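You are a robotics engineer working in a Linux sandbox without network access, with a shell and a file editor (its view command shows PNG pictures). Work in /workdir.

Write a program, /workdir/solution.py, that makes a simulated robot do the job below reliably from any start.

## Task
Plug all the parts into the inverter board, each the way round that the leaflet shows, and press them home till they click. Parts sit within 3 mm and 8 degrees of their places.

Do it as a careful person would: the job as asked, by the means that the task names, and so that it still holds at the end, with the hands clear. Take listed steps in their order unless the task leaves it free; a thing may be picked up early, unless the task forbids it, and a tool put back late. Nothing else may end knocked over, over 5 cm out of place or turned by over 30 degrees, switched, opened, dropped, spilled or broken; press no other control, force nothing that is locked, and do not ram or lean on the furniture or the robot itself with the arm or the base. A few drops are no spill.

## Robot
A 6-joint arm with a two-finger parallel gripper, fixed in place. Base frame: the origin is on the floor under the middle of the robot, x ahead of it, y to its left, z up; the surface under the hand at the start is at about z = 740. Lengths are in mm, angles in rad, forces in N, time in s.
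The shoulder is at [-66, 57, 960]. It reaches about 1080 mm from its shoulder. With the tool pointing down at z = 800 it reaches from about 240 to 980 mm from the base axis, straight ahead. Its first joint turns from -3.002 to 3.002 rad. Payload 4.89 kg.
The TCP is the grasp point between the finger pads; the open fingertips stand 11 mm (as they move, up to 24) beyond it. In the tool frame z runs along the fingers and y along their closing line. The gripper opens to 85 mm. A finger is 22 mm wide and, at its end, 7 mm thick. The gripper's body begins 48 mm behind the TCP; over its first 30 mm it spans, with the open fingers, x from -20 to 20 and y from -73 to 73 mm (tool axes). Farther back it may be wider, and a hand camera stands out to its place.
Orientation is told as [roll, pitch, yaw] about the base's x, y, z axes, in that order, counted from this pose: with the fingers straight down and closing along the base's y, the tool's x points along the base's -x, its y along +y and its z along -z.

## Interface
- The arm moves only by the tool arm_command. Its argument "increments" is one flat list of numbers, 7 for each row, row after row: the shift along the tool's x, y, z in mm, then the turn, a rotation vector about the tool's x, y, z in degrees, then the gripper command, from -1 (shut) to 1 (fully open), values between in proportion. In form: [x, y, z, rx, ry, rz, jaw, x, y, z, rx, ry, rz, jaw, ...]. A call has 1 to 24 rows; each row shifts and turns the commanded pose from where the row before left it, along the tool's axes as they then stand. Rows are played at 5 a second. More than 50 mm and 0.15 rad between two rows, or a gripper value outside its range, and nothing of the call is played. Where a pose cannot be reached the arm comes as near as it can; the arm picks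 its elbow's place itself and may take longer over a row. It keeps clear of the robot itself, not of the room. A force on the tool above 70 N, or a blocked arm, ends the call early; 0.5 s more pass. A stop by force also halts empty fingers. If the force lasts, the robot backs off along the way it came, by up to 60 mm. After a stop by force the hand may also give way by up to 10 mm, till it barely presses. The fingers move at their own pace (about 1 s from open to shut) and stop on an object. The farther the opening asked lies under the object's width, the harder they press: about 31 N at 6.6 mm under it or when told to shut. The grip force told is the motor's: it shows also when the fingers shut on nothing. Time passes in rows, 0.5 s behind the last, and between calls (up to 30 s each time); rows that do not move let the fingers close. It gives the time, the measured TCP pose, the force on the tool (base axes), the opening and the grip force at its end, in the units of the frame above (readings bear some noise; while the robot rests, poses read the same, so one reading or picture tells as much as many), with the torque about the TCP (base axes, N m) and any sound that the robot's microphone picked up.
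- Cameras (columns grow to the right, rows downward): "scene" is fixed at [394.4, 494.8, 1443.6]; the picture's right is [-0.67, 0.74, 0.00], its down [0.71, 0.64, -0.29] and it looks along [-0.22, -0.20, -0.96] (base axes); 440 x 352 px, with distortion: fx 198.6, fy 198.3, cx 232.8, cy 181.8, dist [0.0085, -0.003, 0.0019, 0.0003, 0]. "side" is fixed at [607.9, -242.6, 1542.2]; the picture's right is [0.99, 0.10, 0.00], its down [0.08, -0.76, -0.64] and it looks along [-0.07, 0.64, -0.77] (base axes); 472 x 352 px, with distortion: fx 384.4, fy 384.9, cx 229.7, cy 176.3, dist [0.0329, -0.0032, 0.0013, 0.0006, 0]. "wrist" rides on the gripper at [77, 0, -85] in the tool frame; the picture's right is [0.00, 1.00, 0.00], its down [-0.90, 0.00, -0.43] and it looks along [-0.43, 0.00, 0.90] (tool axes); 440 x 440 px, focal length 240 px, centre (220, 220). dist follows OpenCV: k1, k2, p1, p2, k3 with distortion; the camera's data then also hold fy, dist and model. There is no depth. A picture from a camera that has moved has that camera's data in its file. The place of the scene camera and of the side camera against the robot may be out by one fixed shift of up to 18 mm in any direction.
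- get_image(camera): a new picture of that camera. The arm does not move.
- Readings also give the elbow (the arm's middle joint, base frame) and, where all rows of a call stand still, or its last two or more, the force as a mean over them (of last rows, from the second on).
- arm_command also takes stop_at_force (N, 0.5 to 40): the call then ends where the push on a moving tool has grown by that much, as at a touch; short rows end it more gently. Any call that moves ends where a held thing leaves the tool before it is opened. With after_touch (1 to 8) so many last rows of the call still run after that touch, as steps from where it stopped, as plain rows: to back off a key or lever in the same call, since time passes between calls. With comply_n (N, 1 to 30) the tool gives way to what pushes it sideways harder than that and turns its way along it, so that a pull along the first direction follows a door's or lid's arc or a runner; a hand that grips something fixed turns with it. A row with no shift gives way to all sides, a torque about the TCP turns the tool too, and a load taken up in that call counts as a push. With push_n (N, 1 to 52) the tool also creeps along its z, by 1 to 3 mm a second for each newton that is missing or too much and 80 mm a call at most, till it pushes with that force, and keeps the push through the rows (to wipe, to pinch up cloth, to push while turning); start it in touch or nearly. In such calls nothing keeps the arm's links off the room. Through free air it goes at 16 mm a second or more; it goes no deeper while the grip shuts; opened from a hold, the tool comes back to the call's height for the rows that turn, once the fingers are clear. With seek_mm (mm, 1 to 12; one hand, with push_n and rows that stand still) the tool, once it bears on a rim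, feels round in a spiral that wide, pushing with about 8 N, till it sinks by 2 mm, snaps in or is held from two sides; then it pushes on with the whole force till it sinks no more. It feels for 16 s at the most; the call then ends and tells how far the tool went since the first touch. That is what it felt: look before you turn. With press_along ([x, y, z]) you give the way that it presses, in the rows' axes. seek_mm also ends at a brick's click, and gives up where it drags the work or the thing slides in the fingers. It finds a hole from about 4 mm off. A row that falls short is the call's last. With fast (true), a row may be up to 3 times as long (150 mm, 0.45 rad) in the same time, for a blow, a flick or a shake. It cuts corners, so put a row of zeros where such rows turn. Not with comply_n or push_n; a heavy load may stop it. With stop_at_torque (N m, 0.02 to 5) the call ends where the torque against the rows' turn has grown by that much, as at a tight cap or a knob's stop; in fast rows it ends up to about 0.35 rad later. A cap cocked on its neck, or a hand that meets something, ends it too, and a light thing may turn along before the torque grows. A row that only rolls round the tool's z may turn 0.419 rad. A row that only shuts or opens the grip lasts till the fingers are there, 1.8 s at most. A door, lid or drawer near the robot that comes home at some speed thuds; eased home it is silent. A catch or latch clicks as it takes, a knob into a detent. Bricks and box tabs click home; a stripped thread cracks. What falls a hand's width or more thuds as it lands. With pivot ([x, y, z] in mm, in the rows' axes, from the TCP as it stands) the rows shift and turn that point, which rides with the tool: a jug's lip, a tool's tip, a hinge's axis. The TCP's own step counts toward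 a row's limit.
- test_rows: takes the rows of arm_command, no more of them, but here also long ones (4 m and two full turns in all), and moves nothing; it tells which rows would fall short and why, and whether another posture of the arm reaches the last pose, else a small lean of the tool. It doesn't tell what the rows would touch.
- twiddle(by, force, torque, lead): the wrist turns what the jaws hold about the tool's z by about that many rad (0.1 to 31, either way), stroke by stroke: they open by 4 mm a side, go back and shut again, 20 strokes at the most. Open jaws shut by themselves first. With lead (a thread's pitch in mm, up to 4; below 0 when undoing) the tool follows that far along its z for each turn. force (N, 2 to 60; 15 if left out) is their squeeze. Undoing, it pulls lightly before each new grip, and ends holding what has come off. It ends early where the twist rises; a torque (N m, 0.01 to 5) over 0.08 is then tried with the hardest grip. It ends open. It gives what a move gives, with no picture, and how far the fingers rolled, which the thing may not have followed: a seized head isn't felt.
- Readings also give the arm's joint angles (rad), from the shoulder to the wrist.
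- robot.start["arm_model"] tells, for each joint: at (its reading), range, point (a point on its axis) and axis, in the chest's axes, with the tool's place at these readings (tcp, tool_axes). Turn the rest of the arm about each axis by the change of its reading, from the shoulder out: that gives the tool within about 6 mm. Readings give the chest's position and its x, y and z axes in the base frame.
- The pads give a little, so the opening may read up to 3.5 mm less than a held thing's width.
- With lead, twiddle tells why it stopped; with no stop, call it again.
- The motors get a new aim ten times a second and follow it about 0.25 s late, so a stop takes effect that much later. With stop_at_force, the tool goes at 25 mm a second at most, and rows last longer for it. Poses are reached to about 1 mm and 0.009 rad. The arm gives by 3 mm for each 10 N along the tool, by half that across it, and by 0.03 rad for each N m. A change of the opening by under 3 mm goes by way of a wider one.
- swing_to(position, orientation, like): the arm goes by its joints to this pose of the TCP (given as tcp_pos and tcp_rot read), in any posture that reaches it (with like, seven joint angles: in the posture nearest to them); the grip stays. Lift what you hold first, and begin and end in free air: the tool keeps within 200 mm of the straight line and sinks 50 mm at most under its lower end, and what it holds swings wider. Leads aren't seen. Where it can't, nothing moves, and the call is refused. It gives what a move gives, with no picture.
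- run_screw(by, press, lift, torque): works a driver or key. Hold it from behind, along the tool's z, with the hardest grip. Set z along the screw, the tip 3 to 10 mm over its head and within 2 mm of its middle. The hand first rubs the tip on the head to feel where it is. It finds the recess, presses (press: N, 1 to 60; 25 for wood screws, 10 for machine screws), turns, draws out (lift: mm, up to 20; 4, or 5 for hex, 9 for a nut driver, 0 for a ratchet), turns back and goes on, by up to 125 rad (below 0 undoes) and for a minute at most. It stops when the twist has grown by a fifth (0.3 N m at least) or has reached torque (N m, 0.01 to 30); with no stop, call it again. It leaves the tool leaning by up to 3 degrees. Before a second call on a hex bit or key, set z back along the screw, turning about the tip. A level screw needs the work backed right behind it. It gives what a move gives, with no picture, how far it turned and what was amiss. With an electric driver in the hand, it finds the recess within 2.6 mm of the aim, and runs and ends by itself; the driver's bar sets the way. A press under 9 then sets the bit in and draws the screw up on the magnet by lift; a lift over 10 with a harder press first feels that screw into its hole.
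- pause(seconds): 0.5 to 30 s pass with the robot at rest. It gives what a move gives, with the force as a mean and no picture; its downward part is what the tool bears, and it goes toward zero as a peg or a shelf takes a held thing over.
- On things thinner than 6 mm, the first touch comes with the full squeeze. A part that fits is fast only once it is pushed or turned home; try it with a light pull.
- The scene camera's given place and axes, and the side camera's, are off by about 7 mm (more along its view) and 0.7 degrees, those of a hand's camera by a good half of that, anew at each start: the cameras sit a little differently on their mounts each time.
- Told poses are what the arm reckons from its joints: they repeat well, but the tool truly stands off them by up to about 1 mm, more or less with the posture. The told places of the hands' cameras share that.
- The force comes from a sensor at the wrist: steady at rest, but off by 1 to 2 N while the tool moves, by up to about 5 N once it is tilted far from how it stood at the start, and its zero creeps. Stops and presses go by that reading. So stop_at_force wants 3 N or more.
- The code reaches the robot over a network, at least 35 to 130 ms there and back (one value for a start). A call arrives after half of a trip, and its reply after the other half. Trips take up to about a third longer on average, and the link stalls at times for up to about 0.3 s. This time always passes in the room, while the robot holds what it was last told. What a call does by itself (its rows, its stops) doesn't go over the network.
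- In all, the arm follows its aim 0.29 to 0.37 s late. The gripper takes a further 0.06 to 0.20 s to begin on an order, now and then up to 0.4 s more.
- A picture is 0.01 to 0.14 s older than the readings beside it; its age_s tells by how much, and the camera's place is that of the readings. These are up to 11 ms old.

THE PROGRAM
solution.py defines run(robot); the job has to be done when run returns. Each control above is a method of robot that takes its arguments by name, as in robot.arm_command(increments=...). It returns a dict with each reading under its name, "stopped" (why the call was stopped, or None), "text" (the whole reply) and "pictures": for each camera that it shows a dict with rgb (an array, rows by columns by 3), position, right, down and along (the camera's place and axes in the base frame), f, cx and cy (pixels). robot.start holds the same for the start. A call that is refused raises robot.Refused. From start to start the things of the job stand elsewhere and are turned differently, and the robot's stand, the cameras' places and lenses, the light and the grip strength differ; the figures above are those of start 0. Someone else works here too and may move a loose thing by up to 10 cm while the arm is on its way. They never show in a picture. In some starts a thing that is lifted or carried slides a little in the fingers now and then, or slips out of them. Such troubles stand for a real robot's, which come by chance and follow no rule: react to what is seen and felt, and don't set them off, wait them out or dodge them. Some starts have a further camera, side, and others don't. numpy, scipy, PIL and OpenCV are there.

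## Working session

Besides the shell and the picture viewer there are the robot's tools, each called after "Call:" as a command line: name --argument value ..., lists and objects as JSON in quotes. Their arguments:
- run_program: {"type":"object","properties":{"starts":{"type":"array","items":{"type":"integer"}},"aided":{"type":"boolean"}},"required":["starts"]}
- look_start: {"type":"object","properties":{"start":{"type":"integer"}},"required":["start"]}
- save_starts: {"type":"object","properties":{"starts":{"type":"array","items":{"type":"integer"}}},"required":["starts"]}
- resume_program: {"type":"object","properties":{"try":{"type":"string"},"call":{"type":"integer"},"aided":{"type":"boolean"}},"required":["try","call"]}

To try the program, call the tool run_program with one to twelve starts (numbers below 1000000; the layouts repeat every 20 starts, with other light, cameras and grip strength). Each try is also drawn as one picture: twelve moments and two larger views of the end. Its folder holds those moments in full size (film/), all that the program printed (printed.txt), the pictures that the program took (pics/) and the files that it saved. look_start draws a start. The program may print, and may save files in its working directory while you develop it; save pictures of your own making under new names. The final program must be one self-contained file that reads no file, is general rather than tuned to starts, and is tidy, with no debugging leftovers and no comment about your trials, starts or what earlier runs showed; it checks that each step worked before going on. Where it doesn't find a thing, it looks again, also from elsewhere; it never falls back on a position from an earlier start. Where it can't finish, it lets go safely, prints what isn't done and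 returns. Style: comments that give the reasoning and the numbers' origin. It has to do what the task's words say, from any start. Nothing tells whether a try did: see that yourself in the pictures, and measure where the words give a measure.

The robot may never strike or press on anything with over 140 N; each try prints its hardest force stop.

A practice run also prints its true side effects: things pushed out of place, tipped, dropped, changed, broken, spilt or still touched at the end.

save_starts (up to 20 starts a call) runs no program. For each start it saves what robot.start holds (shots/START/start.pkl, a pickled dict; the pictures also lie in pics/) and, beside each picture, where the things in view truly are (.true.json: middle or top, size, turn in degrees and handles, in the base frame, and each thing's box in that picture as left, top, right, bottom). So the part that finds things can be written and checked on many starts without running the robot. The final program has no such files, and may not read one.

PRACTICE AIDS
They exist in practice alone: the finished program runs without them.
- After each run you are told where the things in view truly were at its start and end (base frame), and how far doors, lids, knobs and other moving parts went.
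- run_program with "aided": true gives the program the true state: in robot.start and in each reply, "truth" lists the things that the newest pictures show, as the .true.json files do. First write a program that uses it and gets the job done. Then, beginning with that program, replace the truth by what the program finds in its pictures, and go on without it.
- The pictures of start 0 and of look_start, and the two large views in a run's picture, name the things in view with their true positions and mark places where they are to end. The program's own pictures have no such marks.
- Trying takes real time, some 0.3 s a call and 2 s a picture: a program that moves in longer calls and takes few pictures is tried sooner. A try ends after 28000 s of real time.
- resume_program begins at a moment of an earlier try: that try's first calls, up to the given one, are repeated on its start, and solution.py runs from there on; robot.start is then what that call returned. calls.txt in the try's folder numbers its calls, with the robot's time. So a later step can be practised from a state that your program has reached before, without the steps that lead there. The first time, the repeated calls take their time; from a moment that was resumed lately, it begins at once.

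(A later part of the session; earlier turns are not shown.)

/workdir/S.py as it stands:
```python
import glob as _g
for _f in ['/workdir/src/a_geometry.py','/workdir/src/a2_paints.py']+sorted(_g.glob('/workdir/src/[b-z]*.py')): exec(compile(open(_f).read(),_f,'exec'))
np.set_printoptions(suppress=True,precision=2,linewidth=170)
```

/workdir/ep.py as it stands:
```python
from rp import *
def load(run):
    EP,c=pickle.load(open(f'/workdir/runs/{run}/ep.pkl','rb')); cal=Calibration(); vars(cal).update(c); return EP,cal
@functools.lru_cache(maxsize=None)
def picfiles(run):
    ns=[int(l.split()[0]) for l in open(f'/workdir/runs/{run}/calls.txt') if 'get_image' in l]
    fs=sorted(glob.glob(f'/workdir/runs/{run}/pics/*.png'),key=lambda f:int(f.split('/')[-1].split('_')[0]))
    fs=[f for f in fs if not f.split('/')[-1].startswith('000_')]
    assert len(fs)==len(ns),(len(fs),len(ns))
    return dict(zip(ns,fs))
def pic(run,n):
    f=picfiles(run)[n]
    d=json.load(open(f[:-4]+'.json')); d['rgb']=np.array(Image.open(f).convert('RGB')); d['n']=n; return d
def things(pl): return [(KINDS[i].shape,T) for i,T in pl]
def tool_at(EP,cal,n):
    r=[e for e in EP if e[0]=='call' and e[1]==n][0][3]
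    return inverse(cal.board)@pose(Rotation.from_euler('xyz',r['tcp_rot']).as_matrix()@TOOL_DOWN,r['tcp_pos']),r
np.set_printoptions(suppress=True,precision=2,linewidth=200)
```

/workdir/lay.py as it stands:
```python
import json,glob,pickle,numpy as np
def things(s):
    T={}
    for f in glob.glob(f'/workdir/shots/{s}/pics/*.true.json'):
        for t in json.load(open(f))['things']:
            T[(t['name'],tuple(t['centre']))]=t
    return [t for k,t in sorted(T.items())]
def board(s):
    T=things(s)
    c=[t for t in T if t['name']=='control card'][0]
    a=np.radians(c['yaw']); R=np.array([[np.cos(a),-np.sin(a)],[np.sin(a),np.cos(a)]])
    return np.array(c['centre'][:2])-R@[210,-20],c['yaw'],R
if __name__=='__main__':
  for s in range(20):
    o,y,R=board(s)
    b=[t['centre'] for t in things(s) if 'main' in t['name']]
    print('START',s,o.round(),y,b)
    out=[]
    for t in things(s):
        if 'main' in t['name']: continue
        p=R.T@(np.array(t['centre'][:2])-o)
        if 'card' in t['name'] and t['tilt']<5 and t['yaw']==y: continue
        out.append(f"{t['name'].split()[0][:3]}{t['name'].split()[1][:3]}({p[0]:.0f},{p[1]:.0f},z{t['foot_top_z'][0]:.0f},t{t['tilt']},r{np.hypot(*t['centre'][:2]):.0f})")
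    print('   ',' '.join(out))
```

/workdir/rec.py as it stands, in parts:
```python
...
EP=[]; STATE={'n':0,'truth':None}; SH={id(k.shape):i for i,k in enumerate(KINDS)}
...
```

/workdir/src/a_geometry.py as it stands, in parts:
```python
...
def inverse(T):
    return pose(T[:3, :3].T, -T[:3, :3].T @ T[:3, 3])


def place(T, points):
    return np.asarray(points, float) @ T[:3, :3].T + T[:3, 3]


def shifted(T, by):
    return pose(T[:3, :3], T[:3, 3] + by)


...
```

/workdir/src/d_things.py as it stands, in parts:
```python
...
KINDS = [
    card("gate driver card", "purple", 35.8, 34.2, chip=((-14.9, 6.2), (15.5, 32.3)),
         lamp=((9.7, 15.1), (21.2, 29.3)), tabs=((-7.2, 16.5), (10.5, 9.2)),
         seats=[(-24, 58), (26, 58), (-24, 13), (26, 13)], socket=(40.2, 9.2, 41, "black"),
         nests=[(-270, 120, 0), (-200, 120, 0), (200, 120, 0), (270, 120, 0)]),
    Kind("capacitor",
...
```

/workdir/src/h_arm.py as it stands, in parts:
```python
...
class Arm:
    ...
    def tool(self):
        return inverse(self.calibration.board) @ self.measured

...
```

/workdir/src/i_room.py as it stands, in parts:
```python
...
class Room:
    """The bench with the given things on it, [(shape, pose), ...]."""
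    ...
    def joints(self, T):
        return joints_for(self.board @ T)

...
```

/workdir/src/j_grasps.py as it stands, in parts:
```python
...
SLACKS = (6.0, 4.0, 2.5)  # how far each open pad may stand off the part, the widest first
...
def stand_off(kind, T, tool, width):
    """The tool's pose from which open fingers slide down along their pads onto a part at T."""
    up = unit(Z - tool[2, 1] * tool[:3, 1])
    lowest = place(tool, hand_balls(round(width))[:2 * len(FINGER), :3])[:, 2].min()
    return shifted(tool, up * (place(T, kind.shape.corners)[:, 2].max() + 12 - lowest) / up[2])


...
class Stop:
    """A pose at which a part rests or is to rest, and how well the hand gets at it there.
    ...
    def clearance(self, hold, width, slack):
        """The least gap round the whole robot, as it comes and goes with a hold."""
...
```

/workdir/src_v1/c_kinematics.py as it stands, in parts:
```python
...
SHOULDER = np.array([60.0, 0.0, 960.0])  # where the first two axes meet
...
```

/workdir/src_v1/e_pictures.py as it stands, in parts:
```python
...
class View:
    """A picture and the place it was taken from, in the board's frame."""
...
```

```bash
cd /workdir; for s in 4 10; do grep -v "^  fit" runs/013_start$s/log.txt | grep -B12 -A6 "no longer fit" | cut -c1-200; echo; done; grep -h "final" runs/013*/log.txt | awk '{print}' | sed 's/\[/ /g; s/\]/ /g' | awk '{n=NF; print $2, $(n-4), $(n-3), $(n-2), $(n-1)-$n}' | sort | awk '{k=$1; s=$3+$4; if(!(k in m)||s<m[k])m[k]=s; if(!(k in d)||$5<d[k])d[k]=$5} END{for(k in m)print k,"min support",m[k],"min way lead",d[k]}'
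```

```text
      #229 truth-expected [0.66 -0.08 0.57] tilt 1/1 | -result [0.66 -0.11 0.32] tilt 1/1
  lined up shift [-0.25 -0.22 -0.27] off [-0.12 0.18 0.99 0.07 -0.31 0.55] aim-tool [0.53 0.14 -0.47]
  before push [0.48 -0.22 9.8 -0.02 -0.29 -0.09]
  pushed 19.0 True [0.46 0.20 0.50 0.02 -0.14 -0.06] [-0.50 0.80 1.40]
current sensor 498
      #241 truth-inspected [0.17 -0.01 -0.06] tilt 90/90
  plan seat [95.0 8.0 39.0] 8.4 29.8 [6.0 6.0] lean [45.0 45.0]
  last look [0.18 0.03 -0.03 -0.10 -0.18 -0.42] [0.82 0.96 0.79]
  at part False [0.28 -0.56 0.25]
  width 30.0 29.8 [-0.40 -0.70 -1.10]
    held [0.55 -0.36 -0.19 -0.14 -1.96 0.13] slid [0.49 -0.10 2.95 0.08 18.8 -0.09] [0.66 1959 0.93 2004 0.29] [3050 0.83 0.66]
      #251 truth-expected [0.71 0.30 -0.55] tilt 0/0 | -result [0.80 2.05 1.88] tilt 0/19
current sensor: the current sensor has slid, and the fingers no longer fit beside it; looking again.
    held [0.51 -0.01 -1.25 -0.06 2.93 0.08] slid [0.32 -0.02 -1.50 -0.11 7.7 0.10] [0.85 2348 0.70 2277 -0.18] [3154 0.91 0.74]
      #254 truth-expected [0.86 -0.46 2.78] tilt 71/90 | -result [0.87 -0.36 1.43] tilt 71/93
  laid [0.03 -0.02 3.1]
current sensor 554
      #269 truth-inspected [0.41 0.05 0.02] tilt 90/90
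  plan floor [-120 165 6.7] 14.9 29.8 [6.0 6.0] lean [0.00 0.00]

      #116 truth-expected [-1.21 0.11 0.03] tilt 1/1 | -result [-1.27 0.14 0.24] tilt 1/1
  lined up shift [-0.04 -0.05 -0.43] off [0.84 0.49 0.05 -0.20 -0.15 0.06] aim-tool [-0.71 -0.63 0.15]
  before push [-0.10 0.34 11.4 -0.21 -0.18 0.01]
  pushed 19.0 True [-0.19 0.07 -0.39 0.01 0.11 0.07] [-0.78 -0.07 1.40]
capacitor 243
      #128 truth-inspected [-0.82 -0.04 0.41] tilt 0/0
  plan seat [-94.0 -36.0 38.0] 4.3 30.0 [6.0 6.0] lean [15.0 15.0]
  last look [-0.54 0.54 0.22 0.50 0.17 -0.52] [0.85 0.97 0.55]
  at part False [0.10 0.05 -0.06]
  width 29.5 30.0 [-0.35 0.07 1.10]
    held [0.15 0.18 0.74 -0.14 0.76 1.59] slid [0.52 0.16 0.27 -0.17 0.01 1.39] [0.79 1217 0.77 1186 -0.03] [4975 0.63 0.24]
      #138 truth-expected [0.39 -0.08 -0.69] tilt 1/1 | -result [0.07 -0.28 -0.01] tilt 1/1
capacitor: the capacitor has slid, and the fingers no longer fit beside it; looking again.
    held [0.21 -0.08 -0.09 0.04 -0.12 0.38] slid [-5.1 -0.12 2.24 -0.40 -7.5 1.21] [0.78 490 0.66 765 -0.06] [4981 0.59 0.10]
      #141 truth-expected [-0.01 -0.97 -0.36] tilt 1/1 | -result [-0.03 -1.18 -0.50] tilt 1/1
    held [0.17 -0.03 -0.11 0.05 0.15 0.03] slid [-7.0 0.12 4.2 -2.51 -6.4 8.8] [0.74 136 0.55 404 -0.14] [5002 0.53 0.03]
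      #143 truth-expected [0.08 -1.12 0.17] tilt 1/1 | -result [0.04 -1.25 0.02] tilt 1/1
  lined up shift [-0.98 0.71 -0.06] off [0.92 -1.00 0.67 0.17 0.05 0.06] aim-tool [0.05 0.48 -0.47]
  before push [-0.02 -0.42 8.5 0.16 -0.05 0.06]

orange min support 0.74 min way lead -0.6
relay min support 0.9 min way lead 358
capacitor min support 0.71 min way lead 519.9
gate min support 0.64 min way lead 273
ring min support 1.38 min way lead 0
current min support 1.34 min way lead 154
control min support 0.79 min way lead 522.2
fuse min support 0.79 min way lead -1
green min support 0.74 min way lead 0
```

```bash
cd /workdir; export OMP_NUM_THREADS=1; cat src/c_kinematics.py; cat > t.py <<'EOF'
from ep import *
run='013_start10'; EP,cal=load(run)
e=[e for e in EP if e[0]=='held' and e[1]==138][0]; k=KINDS[e[2]]; v=View(pic(run,138),e[3][0][1],cal)
room=Room(cal,things(e[4]))
for T in (e[5],e[6]):
    grip=inverse(v.tool)@T; goal=Stop(room,k,k.seats[0],'seat')
    print([goal.clearance(inverse(grip),29.5,s) for s in SLACKS]); tool=k.seats[0]@inverse(grip); print(room.joints(tool),room.joints(shifted(tool,50*Z)),room.joints(stand_off(k,k.seats[0],tool,29.5)),np.linalg.norm(place(cal.board,tool[:3,3])-SHOULDER))
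EOF
python3 t.py
```

```text
# ======================================================================================
# The arm's kinematics. Link lengths and joint ranges are those of the robot's arm model.
# ======================================================================================

SHOULDER = np.array([60.0, 0.0, 960.0])  # where the first two axes meet
UPPER_ARM, FOREARM, SIDE_OFFSET, WRIST_OFFSET, HAND = 425.0, 392.0, 134.0, 100.0, 242.0
# The ranges, less a margin; the elbow and the fifth joint also keep off their singular ends.
JOINTS_LOW = np.array([-2.9, -1.6, 0.22, -1.1, 0.35, -3.0])
JOINTS_HIGH = np.array([2.9, 1.9, 2.8, 4.7, 2.8, 3.0])


def joints_for(T):
    """Joint angles for a tool pose, elbow up and wrist as at the start; None if out of reach."""
    z = T[:3, 2]
    w = T[:3, 3] - HAND * z - SHOULDER
    far = math.hypot(w[0], w[1])
    if far < SIDE_OFFSET + 40:
        return None
    q1 = math.atan2(w[1], w[0]) - math.asin(SIDE_OFFSET / far)
    c, s = math.cos(q1), math.sin(q1)
    out, side = z[0] * c + z[1] * s, z[1] * c - z[0] * s
    slope = math.atan2(-out, -z[2])  # of the link between the fourth and the fifth joint
    x = w[0] * c + w[1] * s - WRIST_OFFSET * math.cos(slope)
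    h = w[2] + WRIST_OFFSET * math.sin(slope)
    bend = (x * x + h * h - UPPER_ARM ** 2 - FOREARM ** 2) / (2 * UPPER_ARM * FOREARM)
    if abs(bend) >= 1:
        return None
    q3 = math.acos(bend)
    q2 = math.atan2(x, h) - math.atan2(FOREARM * math.sin(q3), UPPER_ARM + FOREARM * bend)
    link = np.array([c * math.cos(slope), s * math.cos(slope), -math.sin(slope)])
    q = np.array([q1, q2, q3, q2 + q3 - slope, math.acos(max(-1.0, min(1.0, side))),
                  math.atan2(T[:3, 1] @ link, -T[:3, 0] @ link)])
    return q if (q > JOINTS_LOW).all() and (q < JOINTS_HIGH).all() else None


def chain(q):
    """The tool's pose at these joint angles, and the middles of the elbow and the three wrists."""
    out, side = level(math.degrees(q[0])), level(math.degrees(q[0]) + 90)
    elbow = SHOULDER + UPPER_ARM * (math.sin(q[1]) * out + math.cos(q[1]) * Z)
    forearm_end = elbow + FOREARM * (math.sin(q[1] + q[2]) * out + math.cos(q[1] + q[2]) * Z)
    slope = q[1] + q[2] - q[3]
    link = math.cos(slope) * out - math.sin(slope) * Z
    ahead = -math.sin(slope) * out - math.cos(slope) * Z
    z = math.cos(q[4]) * side + math.sin(q[4]) * ahead
    across = math.cos(q[4]) * ahead - math.sin(q[4]) * side
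    x = -math.cos(q[5]) * link - math.sin(q[5]) * across
    y = math.sin(q[5]) * link - math.cos(q[5]) * across
    second = forearm_end + SIDE_OFFSET * side
    third = second + WRIST_OFFSET * link
    return pose(np.array([x, y, z]).T, third + HAND * z), np.array([elbow, forearm_end, second, third])
[np.float64(13.671870820042216), np.float64(13.671870820042216), np.float64(13.671870820042216)]
[ 0.44  0.36  2.18  2.8   1.62 -2.97] [ 0.44  0.25  2.15  2.66  1.62 -2.97] [ 0.44  0.28  2.16  2.69  1.62 -2.97] 560.171979180656
[-99.0, -99.0, -99.0]
None None [ 0.44  0.28  2.15  2.67  1.61 -3.  ] 560.0510104306128
```

```bash
cd /workdir; python3 -c "
import pickle,glob
s=pickle.load(open(sorted(glob.glob('shots/*/start.pkl'))[0],'rb'))
for j in s['arm_model']['joints']: print(j['at'],j['range'])
" 2>&1 | head; cat sim.py; sed -n 1,200p fake.py
```

```text
Traceback (most recent call last):
  File "<string>", line 4, in <module>
    for j in s['arm_model']['joints']: print(j['at'],j['range'])
             ~~~~~~~~~~~~~~^^^^^^^^^^
KeyError: 'joints'
import sys,time,os; sys.path.insert(0,'/workdir'); os.makedirs('/tmp/w',exist_ok=True); os.chdir('/tmp/w')
import fake,S,numpy as np
kw=dict(a.split('=') for a in sys.argv[1:] if '=' in a); kw={k:eval(v) for k,v in kw.items()}
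for n in [int(a) for a in sys.argv[1:] if '=' not in a]:
    r=fake.Robot(n,**kw); t=time.time(); S.run(r)
    print('RESULT',n,kw,'seated',sum(p.seated for p in r.parts),'/',len(r.parts),'sim %.0f real %.0f calls %d pics %d'%(r.t,time.time()-t,r.calls,r.pics),[e[0] for e in r.events],flush=True)
"""Dev only: kinematic stand-in for the robot, with a flat-shaded renderer."""
import pickle, lay, numpy as np, cv2, types
import S
from S import *
BENCH=GROUND_SHAPES+FIXTURES
NM={'round capacitor':'capacitor','black relay':'relay','yellow fuse':'fuse'}
KD={k.name:k for k in KINDS}
COL=dict(gold=(150,135,55),mat=(150,150,150),table=(118,140,126),pcb=(55,100,70),black=(45,45,45),grey=(120,120,123),white=(215,215,215),metal=(190,190,195),navy=(35,42,66),blue=(50,105,190),yellow=(215,180,50),copper=(160,115,40),orange=(210,110,45),green=(70,150,75),purple=(60,35,90),red=(105,28,28),any=(120,110,100))
def render(placed,cam,f=240.3,ss=2):
    n=440*ss; img=np.zeros((n,n,3),np.float32)+100; zb=np.zeros((n,n),np.float32); Ci=inverse(cam); F=f*ss; c=n/2-0.5
    for sh,T in placed:
        M=Ci@T; light=unit([0.3,-0.4,1])@T[:3,:3]
        for p in sh.prisms:
            k=len(p.outline); P=place(M,p.corners)
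            if P[:,2].max()<10: continue
            faces=[(list(range(k)),k,p.paint)]*(p.facing<=0)+[(list(range(k,2*k)),k+1,p.paint)]*(p.facing>=0)
            if not p.facing: faces+=[([i,(i+1)%k,k+(i+1)%k,k+i],i,p.side_paints[i]) for i in range(k)]
            for idx,ni,paint in faces:
                N=M[:3,:3]@p.normals[ni]; Q=P[idx]; d=N@Q[0]+(0.1 if p.facing else 0)
                if d>=0: continue
                a=Q[:,2]>10
                if not a.any(): continue
                if not a.all():
                    A,B=Q[a][:,None],Q[~a][None]; Q=np.vstack([Q[a],(A+(B-A)*((A[...,2:]-10)/(A[...,2:]-B[...,2:]))).reshape(-1,3)])
                px=c+F*Q[:,:2]/Q[:,2:]; lo=np.clip(np.floor(px.min(0)),0,n).astype(int); hi=np.clip(np.ceil(px.max(0))+1,0,n).astype(int)
                if (hi<=lo).any(): continue
                hull=cv2.convexHull(px.astype(np.float32))[:,0]; xs=np.arange(lo[0],hi[0],dtype=np.float32)[None]; ys=np.arange(lo[1],hi[1],dtype=np.float32)[:,None]
                if len(hull)<3: continue
                w=((xs-c)*np.float32(N[0]/F/d)+np.float32(N[2]/d))+(ys-c)*np.float32(N[1]/F/d); win=np.s_[lo[1]:hi[1],lo[0]:hi[0]]; m=w>zb[win]
                for u,v in zip(hull,np.roll(hull,-1,0)): m&=(v[0]-u[0])*(ys-u[1])>=(v[1]-u[1])*(xs-u[0])
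                zb[win][m]=w[m]; img[win][m]=np.array(COL[paint])*(0.72+0.32*(p.normals[ni]@light))
    img=cv2.GaussianBlur(cv2.resize(img,(440,440),interpolation=cv2.INTER_AREA),(0,0),0.5)
    return np.clip(img*0.85+np.random.normal(0,2,img.shape),0,255).astype(np.uint8)
def settle(kind,R,p):
    """nearest axis-aligned rest"""
    up=R[2]; i=np.abs(up).argmax(); u=np.eye(3)[i]*np.sign(up[i])
    if kind.round and i<2: u=unit(up*[1,1,0])
    w=R@u; ax=np.cross(w,Z)
    if np.linalg.norm(ax)>1e-6: R=turn(ax,np.degrees(np.arccos(np.clip(w[2],-1,1))))@R
    return resting(kind.shape,R,p)
def layout(s,rng,B,shuffle=False):
    parts=[]
    for t in lay.things(s):
        if 'main' in t['name']: continue
        k=KD[NM.get(t['name'],t['name'])]; p=place(inverse(B),t['centre']); yaw=t['yaw']-heading(B[:3,0])
        if 'card' in k.name:
            T=min(k.nests,key=lambda T:np.linalg.norm(T[:3,3]-p))@pose(turn(X,2.5))
        else:
            if shuffle: yaw=rng.uniform(0,360)
            if t['tilt']<20: R=np.eye(3)
            elif k.round: R=turn(X,90)@turn(Z,rng.uniform(0,360))
            else: R=turn(X,rng.choice([90,-90]))
            T=resting(k.shape,turn(Z,yaw)@R,p)
        parts.append(types.SimpleNamespace(kind=k,T=T,seated=False))
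    return parts
class Robot:
    class Refused(Exception): pass
    def __init__(s,n,seed=0,slip=0.0,slide=0.0,mover=0.0,shuffle=False):
        s.rng=np.random.default_rng(1000*seed+n); s.start=pickle.load(open(f'/workdir/shots/{n%20}/start.pkl','rb'))
        o,y,_=lay.board(n%20); s.B=pose(turn(Z,y),(*o,747)); s.parts=layout(n%20,s.rng,s.B,shuffle)
        s.T=inverse(s.B)@pose(Rotation.from_euler('xyz',s.start['tcp_rot']).as_matrix()@TOOL_DOWN,s.start['tcp_pos']); s.cmd=s.T.copy()
        s.err=twisted(pose(),s.rng.normal(size=6)*[1.5,1.5,3,.004,.004,.004],np.zeros(3)); s.w=85.; s.held=None; s.t=0; s.calls=s.pics=0; s.events=[]; s.slip,s.slide,s.mover=slip,slide,mover; s.images=[]
    def ev(s,*a): s.events.append(a); print('      [sim]',*a)
    def get_image(s,camera):
        s.pics+=1
        if camera!='wrist': return {'pictures':{camera:s.start['pictures'][camera]}}
        h,tp=s.w/2,fingertip(s.w); fing=Shape([box((-11,11),sorted((g*h,g*(h+7.5))),(tp-50,tp),'black') for g in (1,-1)])
        rgb=render([(BOARD,pose()),(Shape(MAT_SHAPE.prisms[:1]),pose()),(TABLE_SHAPE,pose()),BENCH[-1],(fing,s.T)]+[(p.kind.shape,p.T) for p in s.parts],s.T@MOUNT@s.err); C=s.B@s.T@MOUNT; s.images=s.images[-11:]+[rgb]
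        return {'pictures':{'wrist':dict(rgb=rgb,position=C[:3,3],right=C[:3,0],down=C[:3,1],along=C[:3,2],f=240.3,cx=220,cy=220)},'truth':[dict(name=p.kind.name,centre=tuple(place(s.B@p.T,p.kind.shape.middle))) for p in s.parts]}
    def hole(s,p,T):
        for H in p.kind.seats+p.kind.nests:
            for V in [H]+[H@pose(turn(Z,180))]*p.kind.reversible:
                d=place(inverse(V),place(T,(0,0,-p.kind.pin_length)))
                if np.hypot(*d[:2])<2 and d[2]<1 and apart(T,V)[1]<8: return V,any(H is q for q in p.kind.seats)
        return None,False
    def blocked(s,T):
        others=[(p.kind.shape,p.T) for p in s.parts if p is not s.held]
        hb=hand_balls(round(s.w)); g=Blocks(BENCH+others).gaps(place(T,hb[:,:3]),hb[:,3],5)
        if g.min()<-0.6: return f'hand ball {g.argmin()} at {place(T,hb[g.argmin(),:3]).round()}'
        if s.held:
            P=T@s.G; H,seat=s.hole(s.held,P)
            if H is not None: return 'bottom' if P[2,3]<H[2,3] else None
            g=Blocks(BENCH+others).gaps(place(P,s.held.kind.shape.corners),0,5).min()
            if g<-0.3 and P[2,3]<s.held.T[2,3]+1e-6-0.05 or g<-2.5: return 'load'
    def release(s):
        p,s.held=s.held,None; H,_=s.hole(p,p.T)
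        if H is not None:
            if not p.seated: p.T=shifted(H,Z*(max(p.T[2,3]-H[2,3],0) if _ else 0))
        else:
            T=settle(p.kind,p.T[:3,:3],place(p.T,p.kind.shape.middle)); d=apart(T,p.T,p.kind.shape.middle); p.T=T
            if d[0]>4 or d[1]>12: s.ev('fell',p.kind.name,np.round(d))
    def close(s,want):
        if s.held:
            if want>s.w+1: s.release(); s.w=want
            return
        if want<s.w:
            for p in s.parts:
                P=place(inverse(s.T)@p.T,p.kind.shape.skin(1.0)[0][:,:3]); tp=fingertip(max(want+8,0)); P=P[(abs(P[:,0])<11)&(P[:,2]<tp)&(P[:,2]>tp-37)&(abs(P[:,1])<s.w/2+1)]
                if len(P)>3 and np.ptp(P[:,1])>want:
                    G=inverse(s.T)@p.T; a=G[1,:3]; i=abs(a).argmax(); u=unit(a*[1,1,0]) if p.kind.round and i<2 else np.eye(3)[i]*np.sign(a[i]); v=G[:3,:3]@u; m=P.mean(0)
                    if np.linalg.norm(np.cross(v,Y))>1e-6: C=twisted(pose(),np.r_[0,0,0,unit(np.cross(v,Y))*np.arccos(min(v[1],1))],m); G=C@G; P=place(C,P)
                    s.G=shifted(G,-Y*(P[:,1].max()+P[:,1].min())/2+s.rng.normal(0,.3,3)*[1,0,1]); s.w=np.ptp(P[:,1]); s.held=p; p.T=s.T@s.G; return
        s.w=want
    def arm_command(s,increments,stop_at_force=None,push_n=None,seek_mm=None,press_along=None,**k):
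        rows=np.reshape(increments,(-1,7)); assert 1<=len(rows)<=24; s.calls+=1; stopped=None; heard={}; s.t+=0.6
        if np.linalg.norm(rows[:,:3],axis=1).max()>50 or np.linalg.norm(rows[:,3:6],axis=1).max()>8.59 or abs(rows[:,6]).max()>1: raise s.Refused('row too long')
        if seek_mm and s.held:
            H=min(s.held.kind.seats+s.held.kind.nests,key=lambda H:apart(H,s.held.T)[0]); d=(H[:3,3]-s.held.T[:3,3])*[1,1,0]
            if np.linalg.norm(d)<seek_mm: s.T=shifted(s.T,d); s.cmd=s.T.copy(); s.held.T=s.T@s.G
        if push_n:
            d=np.array(press_along if press_along is not None else Z)*3; rows=np.tile([*d,0,0,0,rows[0,6]],(8,1)); stop_at_force=push_n
        for r in rows:
            s.t+=0.2; s.close(42.5*(r[6]+1)); A=s.T; s.cmd=s.cmd@pose(Rotation.from_rotvec(np.radians(r[3:6])).as_matrix(),r[:3])
            lim=S.JOINTS_LOW.copy(),S.JOINTS_HIGH.copy(); S.JOINTS_LOW-=.1; S.JOINTS_HIGH+=.1; q=joints_for(s.B@s.cmd); S.JOINTS_LOW[:],S.JOINTS_HIGH[:]=lim
            if q is None: s.ev('UNREACHABLE'); stopped='fell short'; s.cmd=s.T.copy(); break
            L=apart(A,s.cmd)[0]; n=1 if L>15 else int(L/0.5)+1
            for i in range(n):
                T=between(A,s.cmd,(i+1)/n); b=s.blocked(T)
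                if b and b.startswith('hand') and stop_at_force and stop_at_force>12 and not s.held:
                    for p in s.parts:
                        H,seat=s.hole(p,p.T)
                        if seat and not p.seated and apart(p.T,T)[0]<80: p.T=H; p.seated=True; heard={'heard':'snap'}; b=s.blocked(T)
                if b and (stop_at_force or b!='bottom'):
                    if b=='bottom':
                        H,seat=s.hole(s.held,s.T@s.G)
                        if seat and stop_at_force>12 and not s.held.seated: s.held.seated=True; s.held.T=H; heard={'heard':'snap'}
                    elif not stop_at_force: s.ev('COLLISION',b)
                    elif b!='load': s.ev('touch',b)
                    stopped='the force on the tool changed by as much as was asked' if stop_at_force else 'force'; break
                s.T=T
                if s.held and s.held.seated and apart(s.held.T,s.T@s.G)[0]>4: s.held.seated=False; s.ev('PULLED OUT')
                if s.held and not s.held.seated: s.held.T=s.T@s.G
            if not stopped and s.held and L>15:
                if s.rng.random()<s.slide: s.G=twisted(s.G,s.rng.normal(size=6)*[2,0,2,0,.1,0],Z*10); s.held.T=s.T@s.G; s.ev('slide')
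                if s.rng.random()<s.slip:
                    p,s.held=s.held,None; m=place(p.T,p.kind.shape.middle); bl=Blocks(BENCH+[(o.kind.shape,o.T) for o in s.parts if o is not p])
                    for i in range(999):
                        p.T=settle(p.kind,Rotation.random(random_state=s.rng).as_matrix(),m+s.rng.normal(0,15+i,3))
                        if bl.gaps(place(p.T,p.kind.shape.skin(2.0)[0][:,:3])+0.2*Z,0,5).min()>0: break
                    s.w=42.5*(r[6]+1); stopped='the held thing left the tool'; s.ev('slip',p.kind.name,p.T[:,3][:3].round(),p.T[2,:3].round(1))
            if not s.held and L>5 and s.rng.random()<s.mover:
                p=min((p for p in s.parts),key=lambda p:apart(p.T,s.T)[0]+999*(s.hole(p,p.T)[0] is not None))
                if s.hole(p,p.T)[0] is None and 90<apart(p.T,s.T)[0]<250:
                    bl=Blocks(BENCH+[(o.kind.shape,o.T) for o in s.parts if o is not p])
                    for i in range(99):
                        T=resting(p.kind.shape,turn(Z,s.rng.normal(0,20))@p.T[:3,:3],place(p.T,p.kind.shape.middle)+level(s.rng.uniform(0,360))*s.rng.uniform(20,100))
                        if T[2,3]<30 and np.linalg.norm((s.B@T)[:2,3])<1050 and bl.gaps(place(T,p.kind.shape.skin(2.0)[0][:,:3])+5*Z,0,9).min()>4: p.T=T; s.ev('moved',p.kind.name,T[:3,3].round()); break
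            if stopped: s.cmd=s.T.copy(); break
        W=s.B@s.T
        return dict(stopped=None if push_n else stopped,text='',t=s.t,tcp_pos=list(W[:3,3]+s.rng.normal(0,.1,3)),tcp_rot=list(Rotation.from_matrix(W[:3,:3]@TOOL_DOWN).as_euler('xyz')),ft_force=[0,0,0],gripper_width=s.w,grasp_force=31 if s.held else 0,**heard)
```

```bash
cd /workdir; python3 -c "
import pickle,glob
s=pickle.load(open(sorted(glob.glob('shots/*/start.pkl'))[0],'rb'))
print(str(s['arm_model'])[:1500])
"; cat test_plan.py; cat sub.py; cp -r src src_v2; grep -n "fuse" runs/013_start15/log.txt | head -8 | cut -c1-160; python3 -c "
import lay
print([ (t['name'],t['centre']) for t in lay.things(15) if 'fuse' in t['name']])"
```

```text
{'at': [1.14424, -0.12793, 0.0, 1.91463, 1.78582, 1.57097, 1.14424], 'range': [[-2.96706, 2.96706], [-1.65806, 1.95477], [0.0, 0.0], [0.03491, 2.86234], [-1.15192, 4.76475], [-2.96706, 2.96706], [-3.05433, 3.05433]], 'point': [[60.0, 0.0, 0.0], [-65.6, 57.1, 0.0], [-65.6, 57.1, 0.0], [31.2, -46.5, 421.5], [189.6, 302.1, 337.5], [74.0, 354.7, 337.5], [115.3, 445.6, 237.4]], 'axis': [[0.0, 0.0, 1.0], [-0.9104, 0.4137, 0.0], [0.0, 0.0, 0.0], [-0.9104, 0.4137, 0.0], [0.9104, -0.4137, 0.0], [-0.4137, -0.9104, 0.0009], [-0.0003, -0.0009, -1.0]], 'slides': [False, False, False, False, False, False, False], 'tcp': [115.3, 445.5, 95.4], 'tool_axes': [[-1.0, -0.0001, 0.0003], [-0.0001, 1.0, -0.0009], [-0.0003, -0.0009, -1.0]]}
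from S import *
import fake,sys,time
def d(m,T):
    if not m.goal: return 'NONE'
    a,b=T@m.hold,m.goal.pose@m.hold; L=lambda t:np.degrees(np.arccos(-t[2,2]))*np.sign(t[2,0]+1e-3)
    return f"{m.goal.use:5s} {m.cost:5.1f} w{m.width:4.1f} lean {L(a):3.0f} {L(b):3.0f} slack {m.slacks} tip {place(m.hold,(0,0,fingertip(m.width))).round(1)}"
for n in map(int,sys.argv[1:]):
    r=fake.Robot(n); c=Calibration(); c.board=r.B; print('start',n)
    for k in KINDS:
        seats=list(k.seats)
        for p in sorted([p for p in r.parts if p.kind is k],key=lambda p:p.T[2,2]):
            for step in range(4):
                t=time.time(); room=Room(c,[(o.kind.shape,o.T) for o in r.parts if o is not p])
                nests=[N for N in k.nests if all(apart(N,o.T)[0]>15 for o in r.parts)]
                m=plan_move(room,k,p.T,both_ways(seats,k.reversible),both_ways(nests,not k.keyed))
                if len(sys.argv)<4 or not m.goal or m.cost>11: print(f"  {k.name[:8]:8s} r{np.linalg.norm((r.B@p.T)[:2,3]):5.0f} up{p.T[2,2]:4.1f}",d(m,p.T),'%.1fs'%(time.time()-t))
                if not m.goal: break
                p.T=m.goal.pose
                if m.goal.use=='seat': seats=[s for s in seats if apart(s,p.T)[0]>5]; break
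def sub(f,a,b,n=1):
    f='/workdir/src/'+f+'.py'; s=open(f).read(); assert s.count(a)>=1,(f,a); open(f,'w').write(s.replace(a,b) if n==0 else s.replace(a,b,n))
10:  found fuse [-26.4 113 4.8] [-0.02 -1.00 0.01] [2.48 0.96 0.74 0.78]
11:  found fuse [-116 131 3.8] [0.02 1.00 0.01] [2.48 0.94 0.69 0.84]
223:fuse 660
228:fuse: there is no way to grip the fuse; looking again.
229:fuse 672
245:fuse 723
250:fuse: there is no way to grip the fuse; looking again.
251:fuse 741
[('yellow fuse', [591.0, 542.0, 752.0]), ('yellow fuse', [641.0, 466.0, 752.0])]
```

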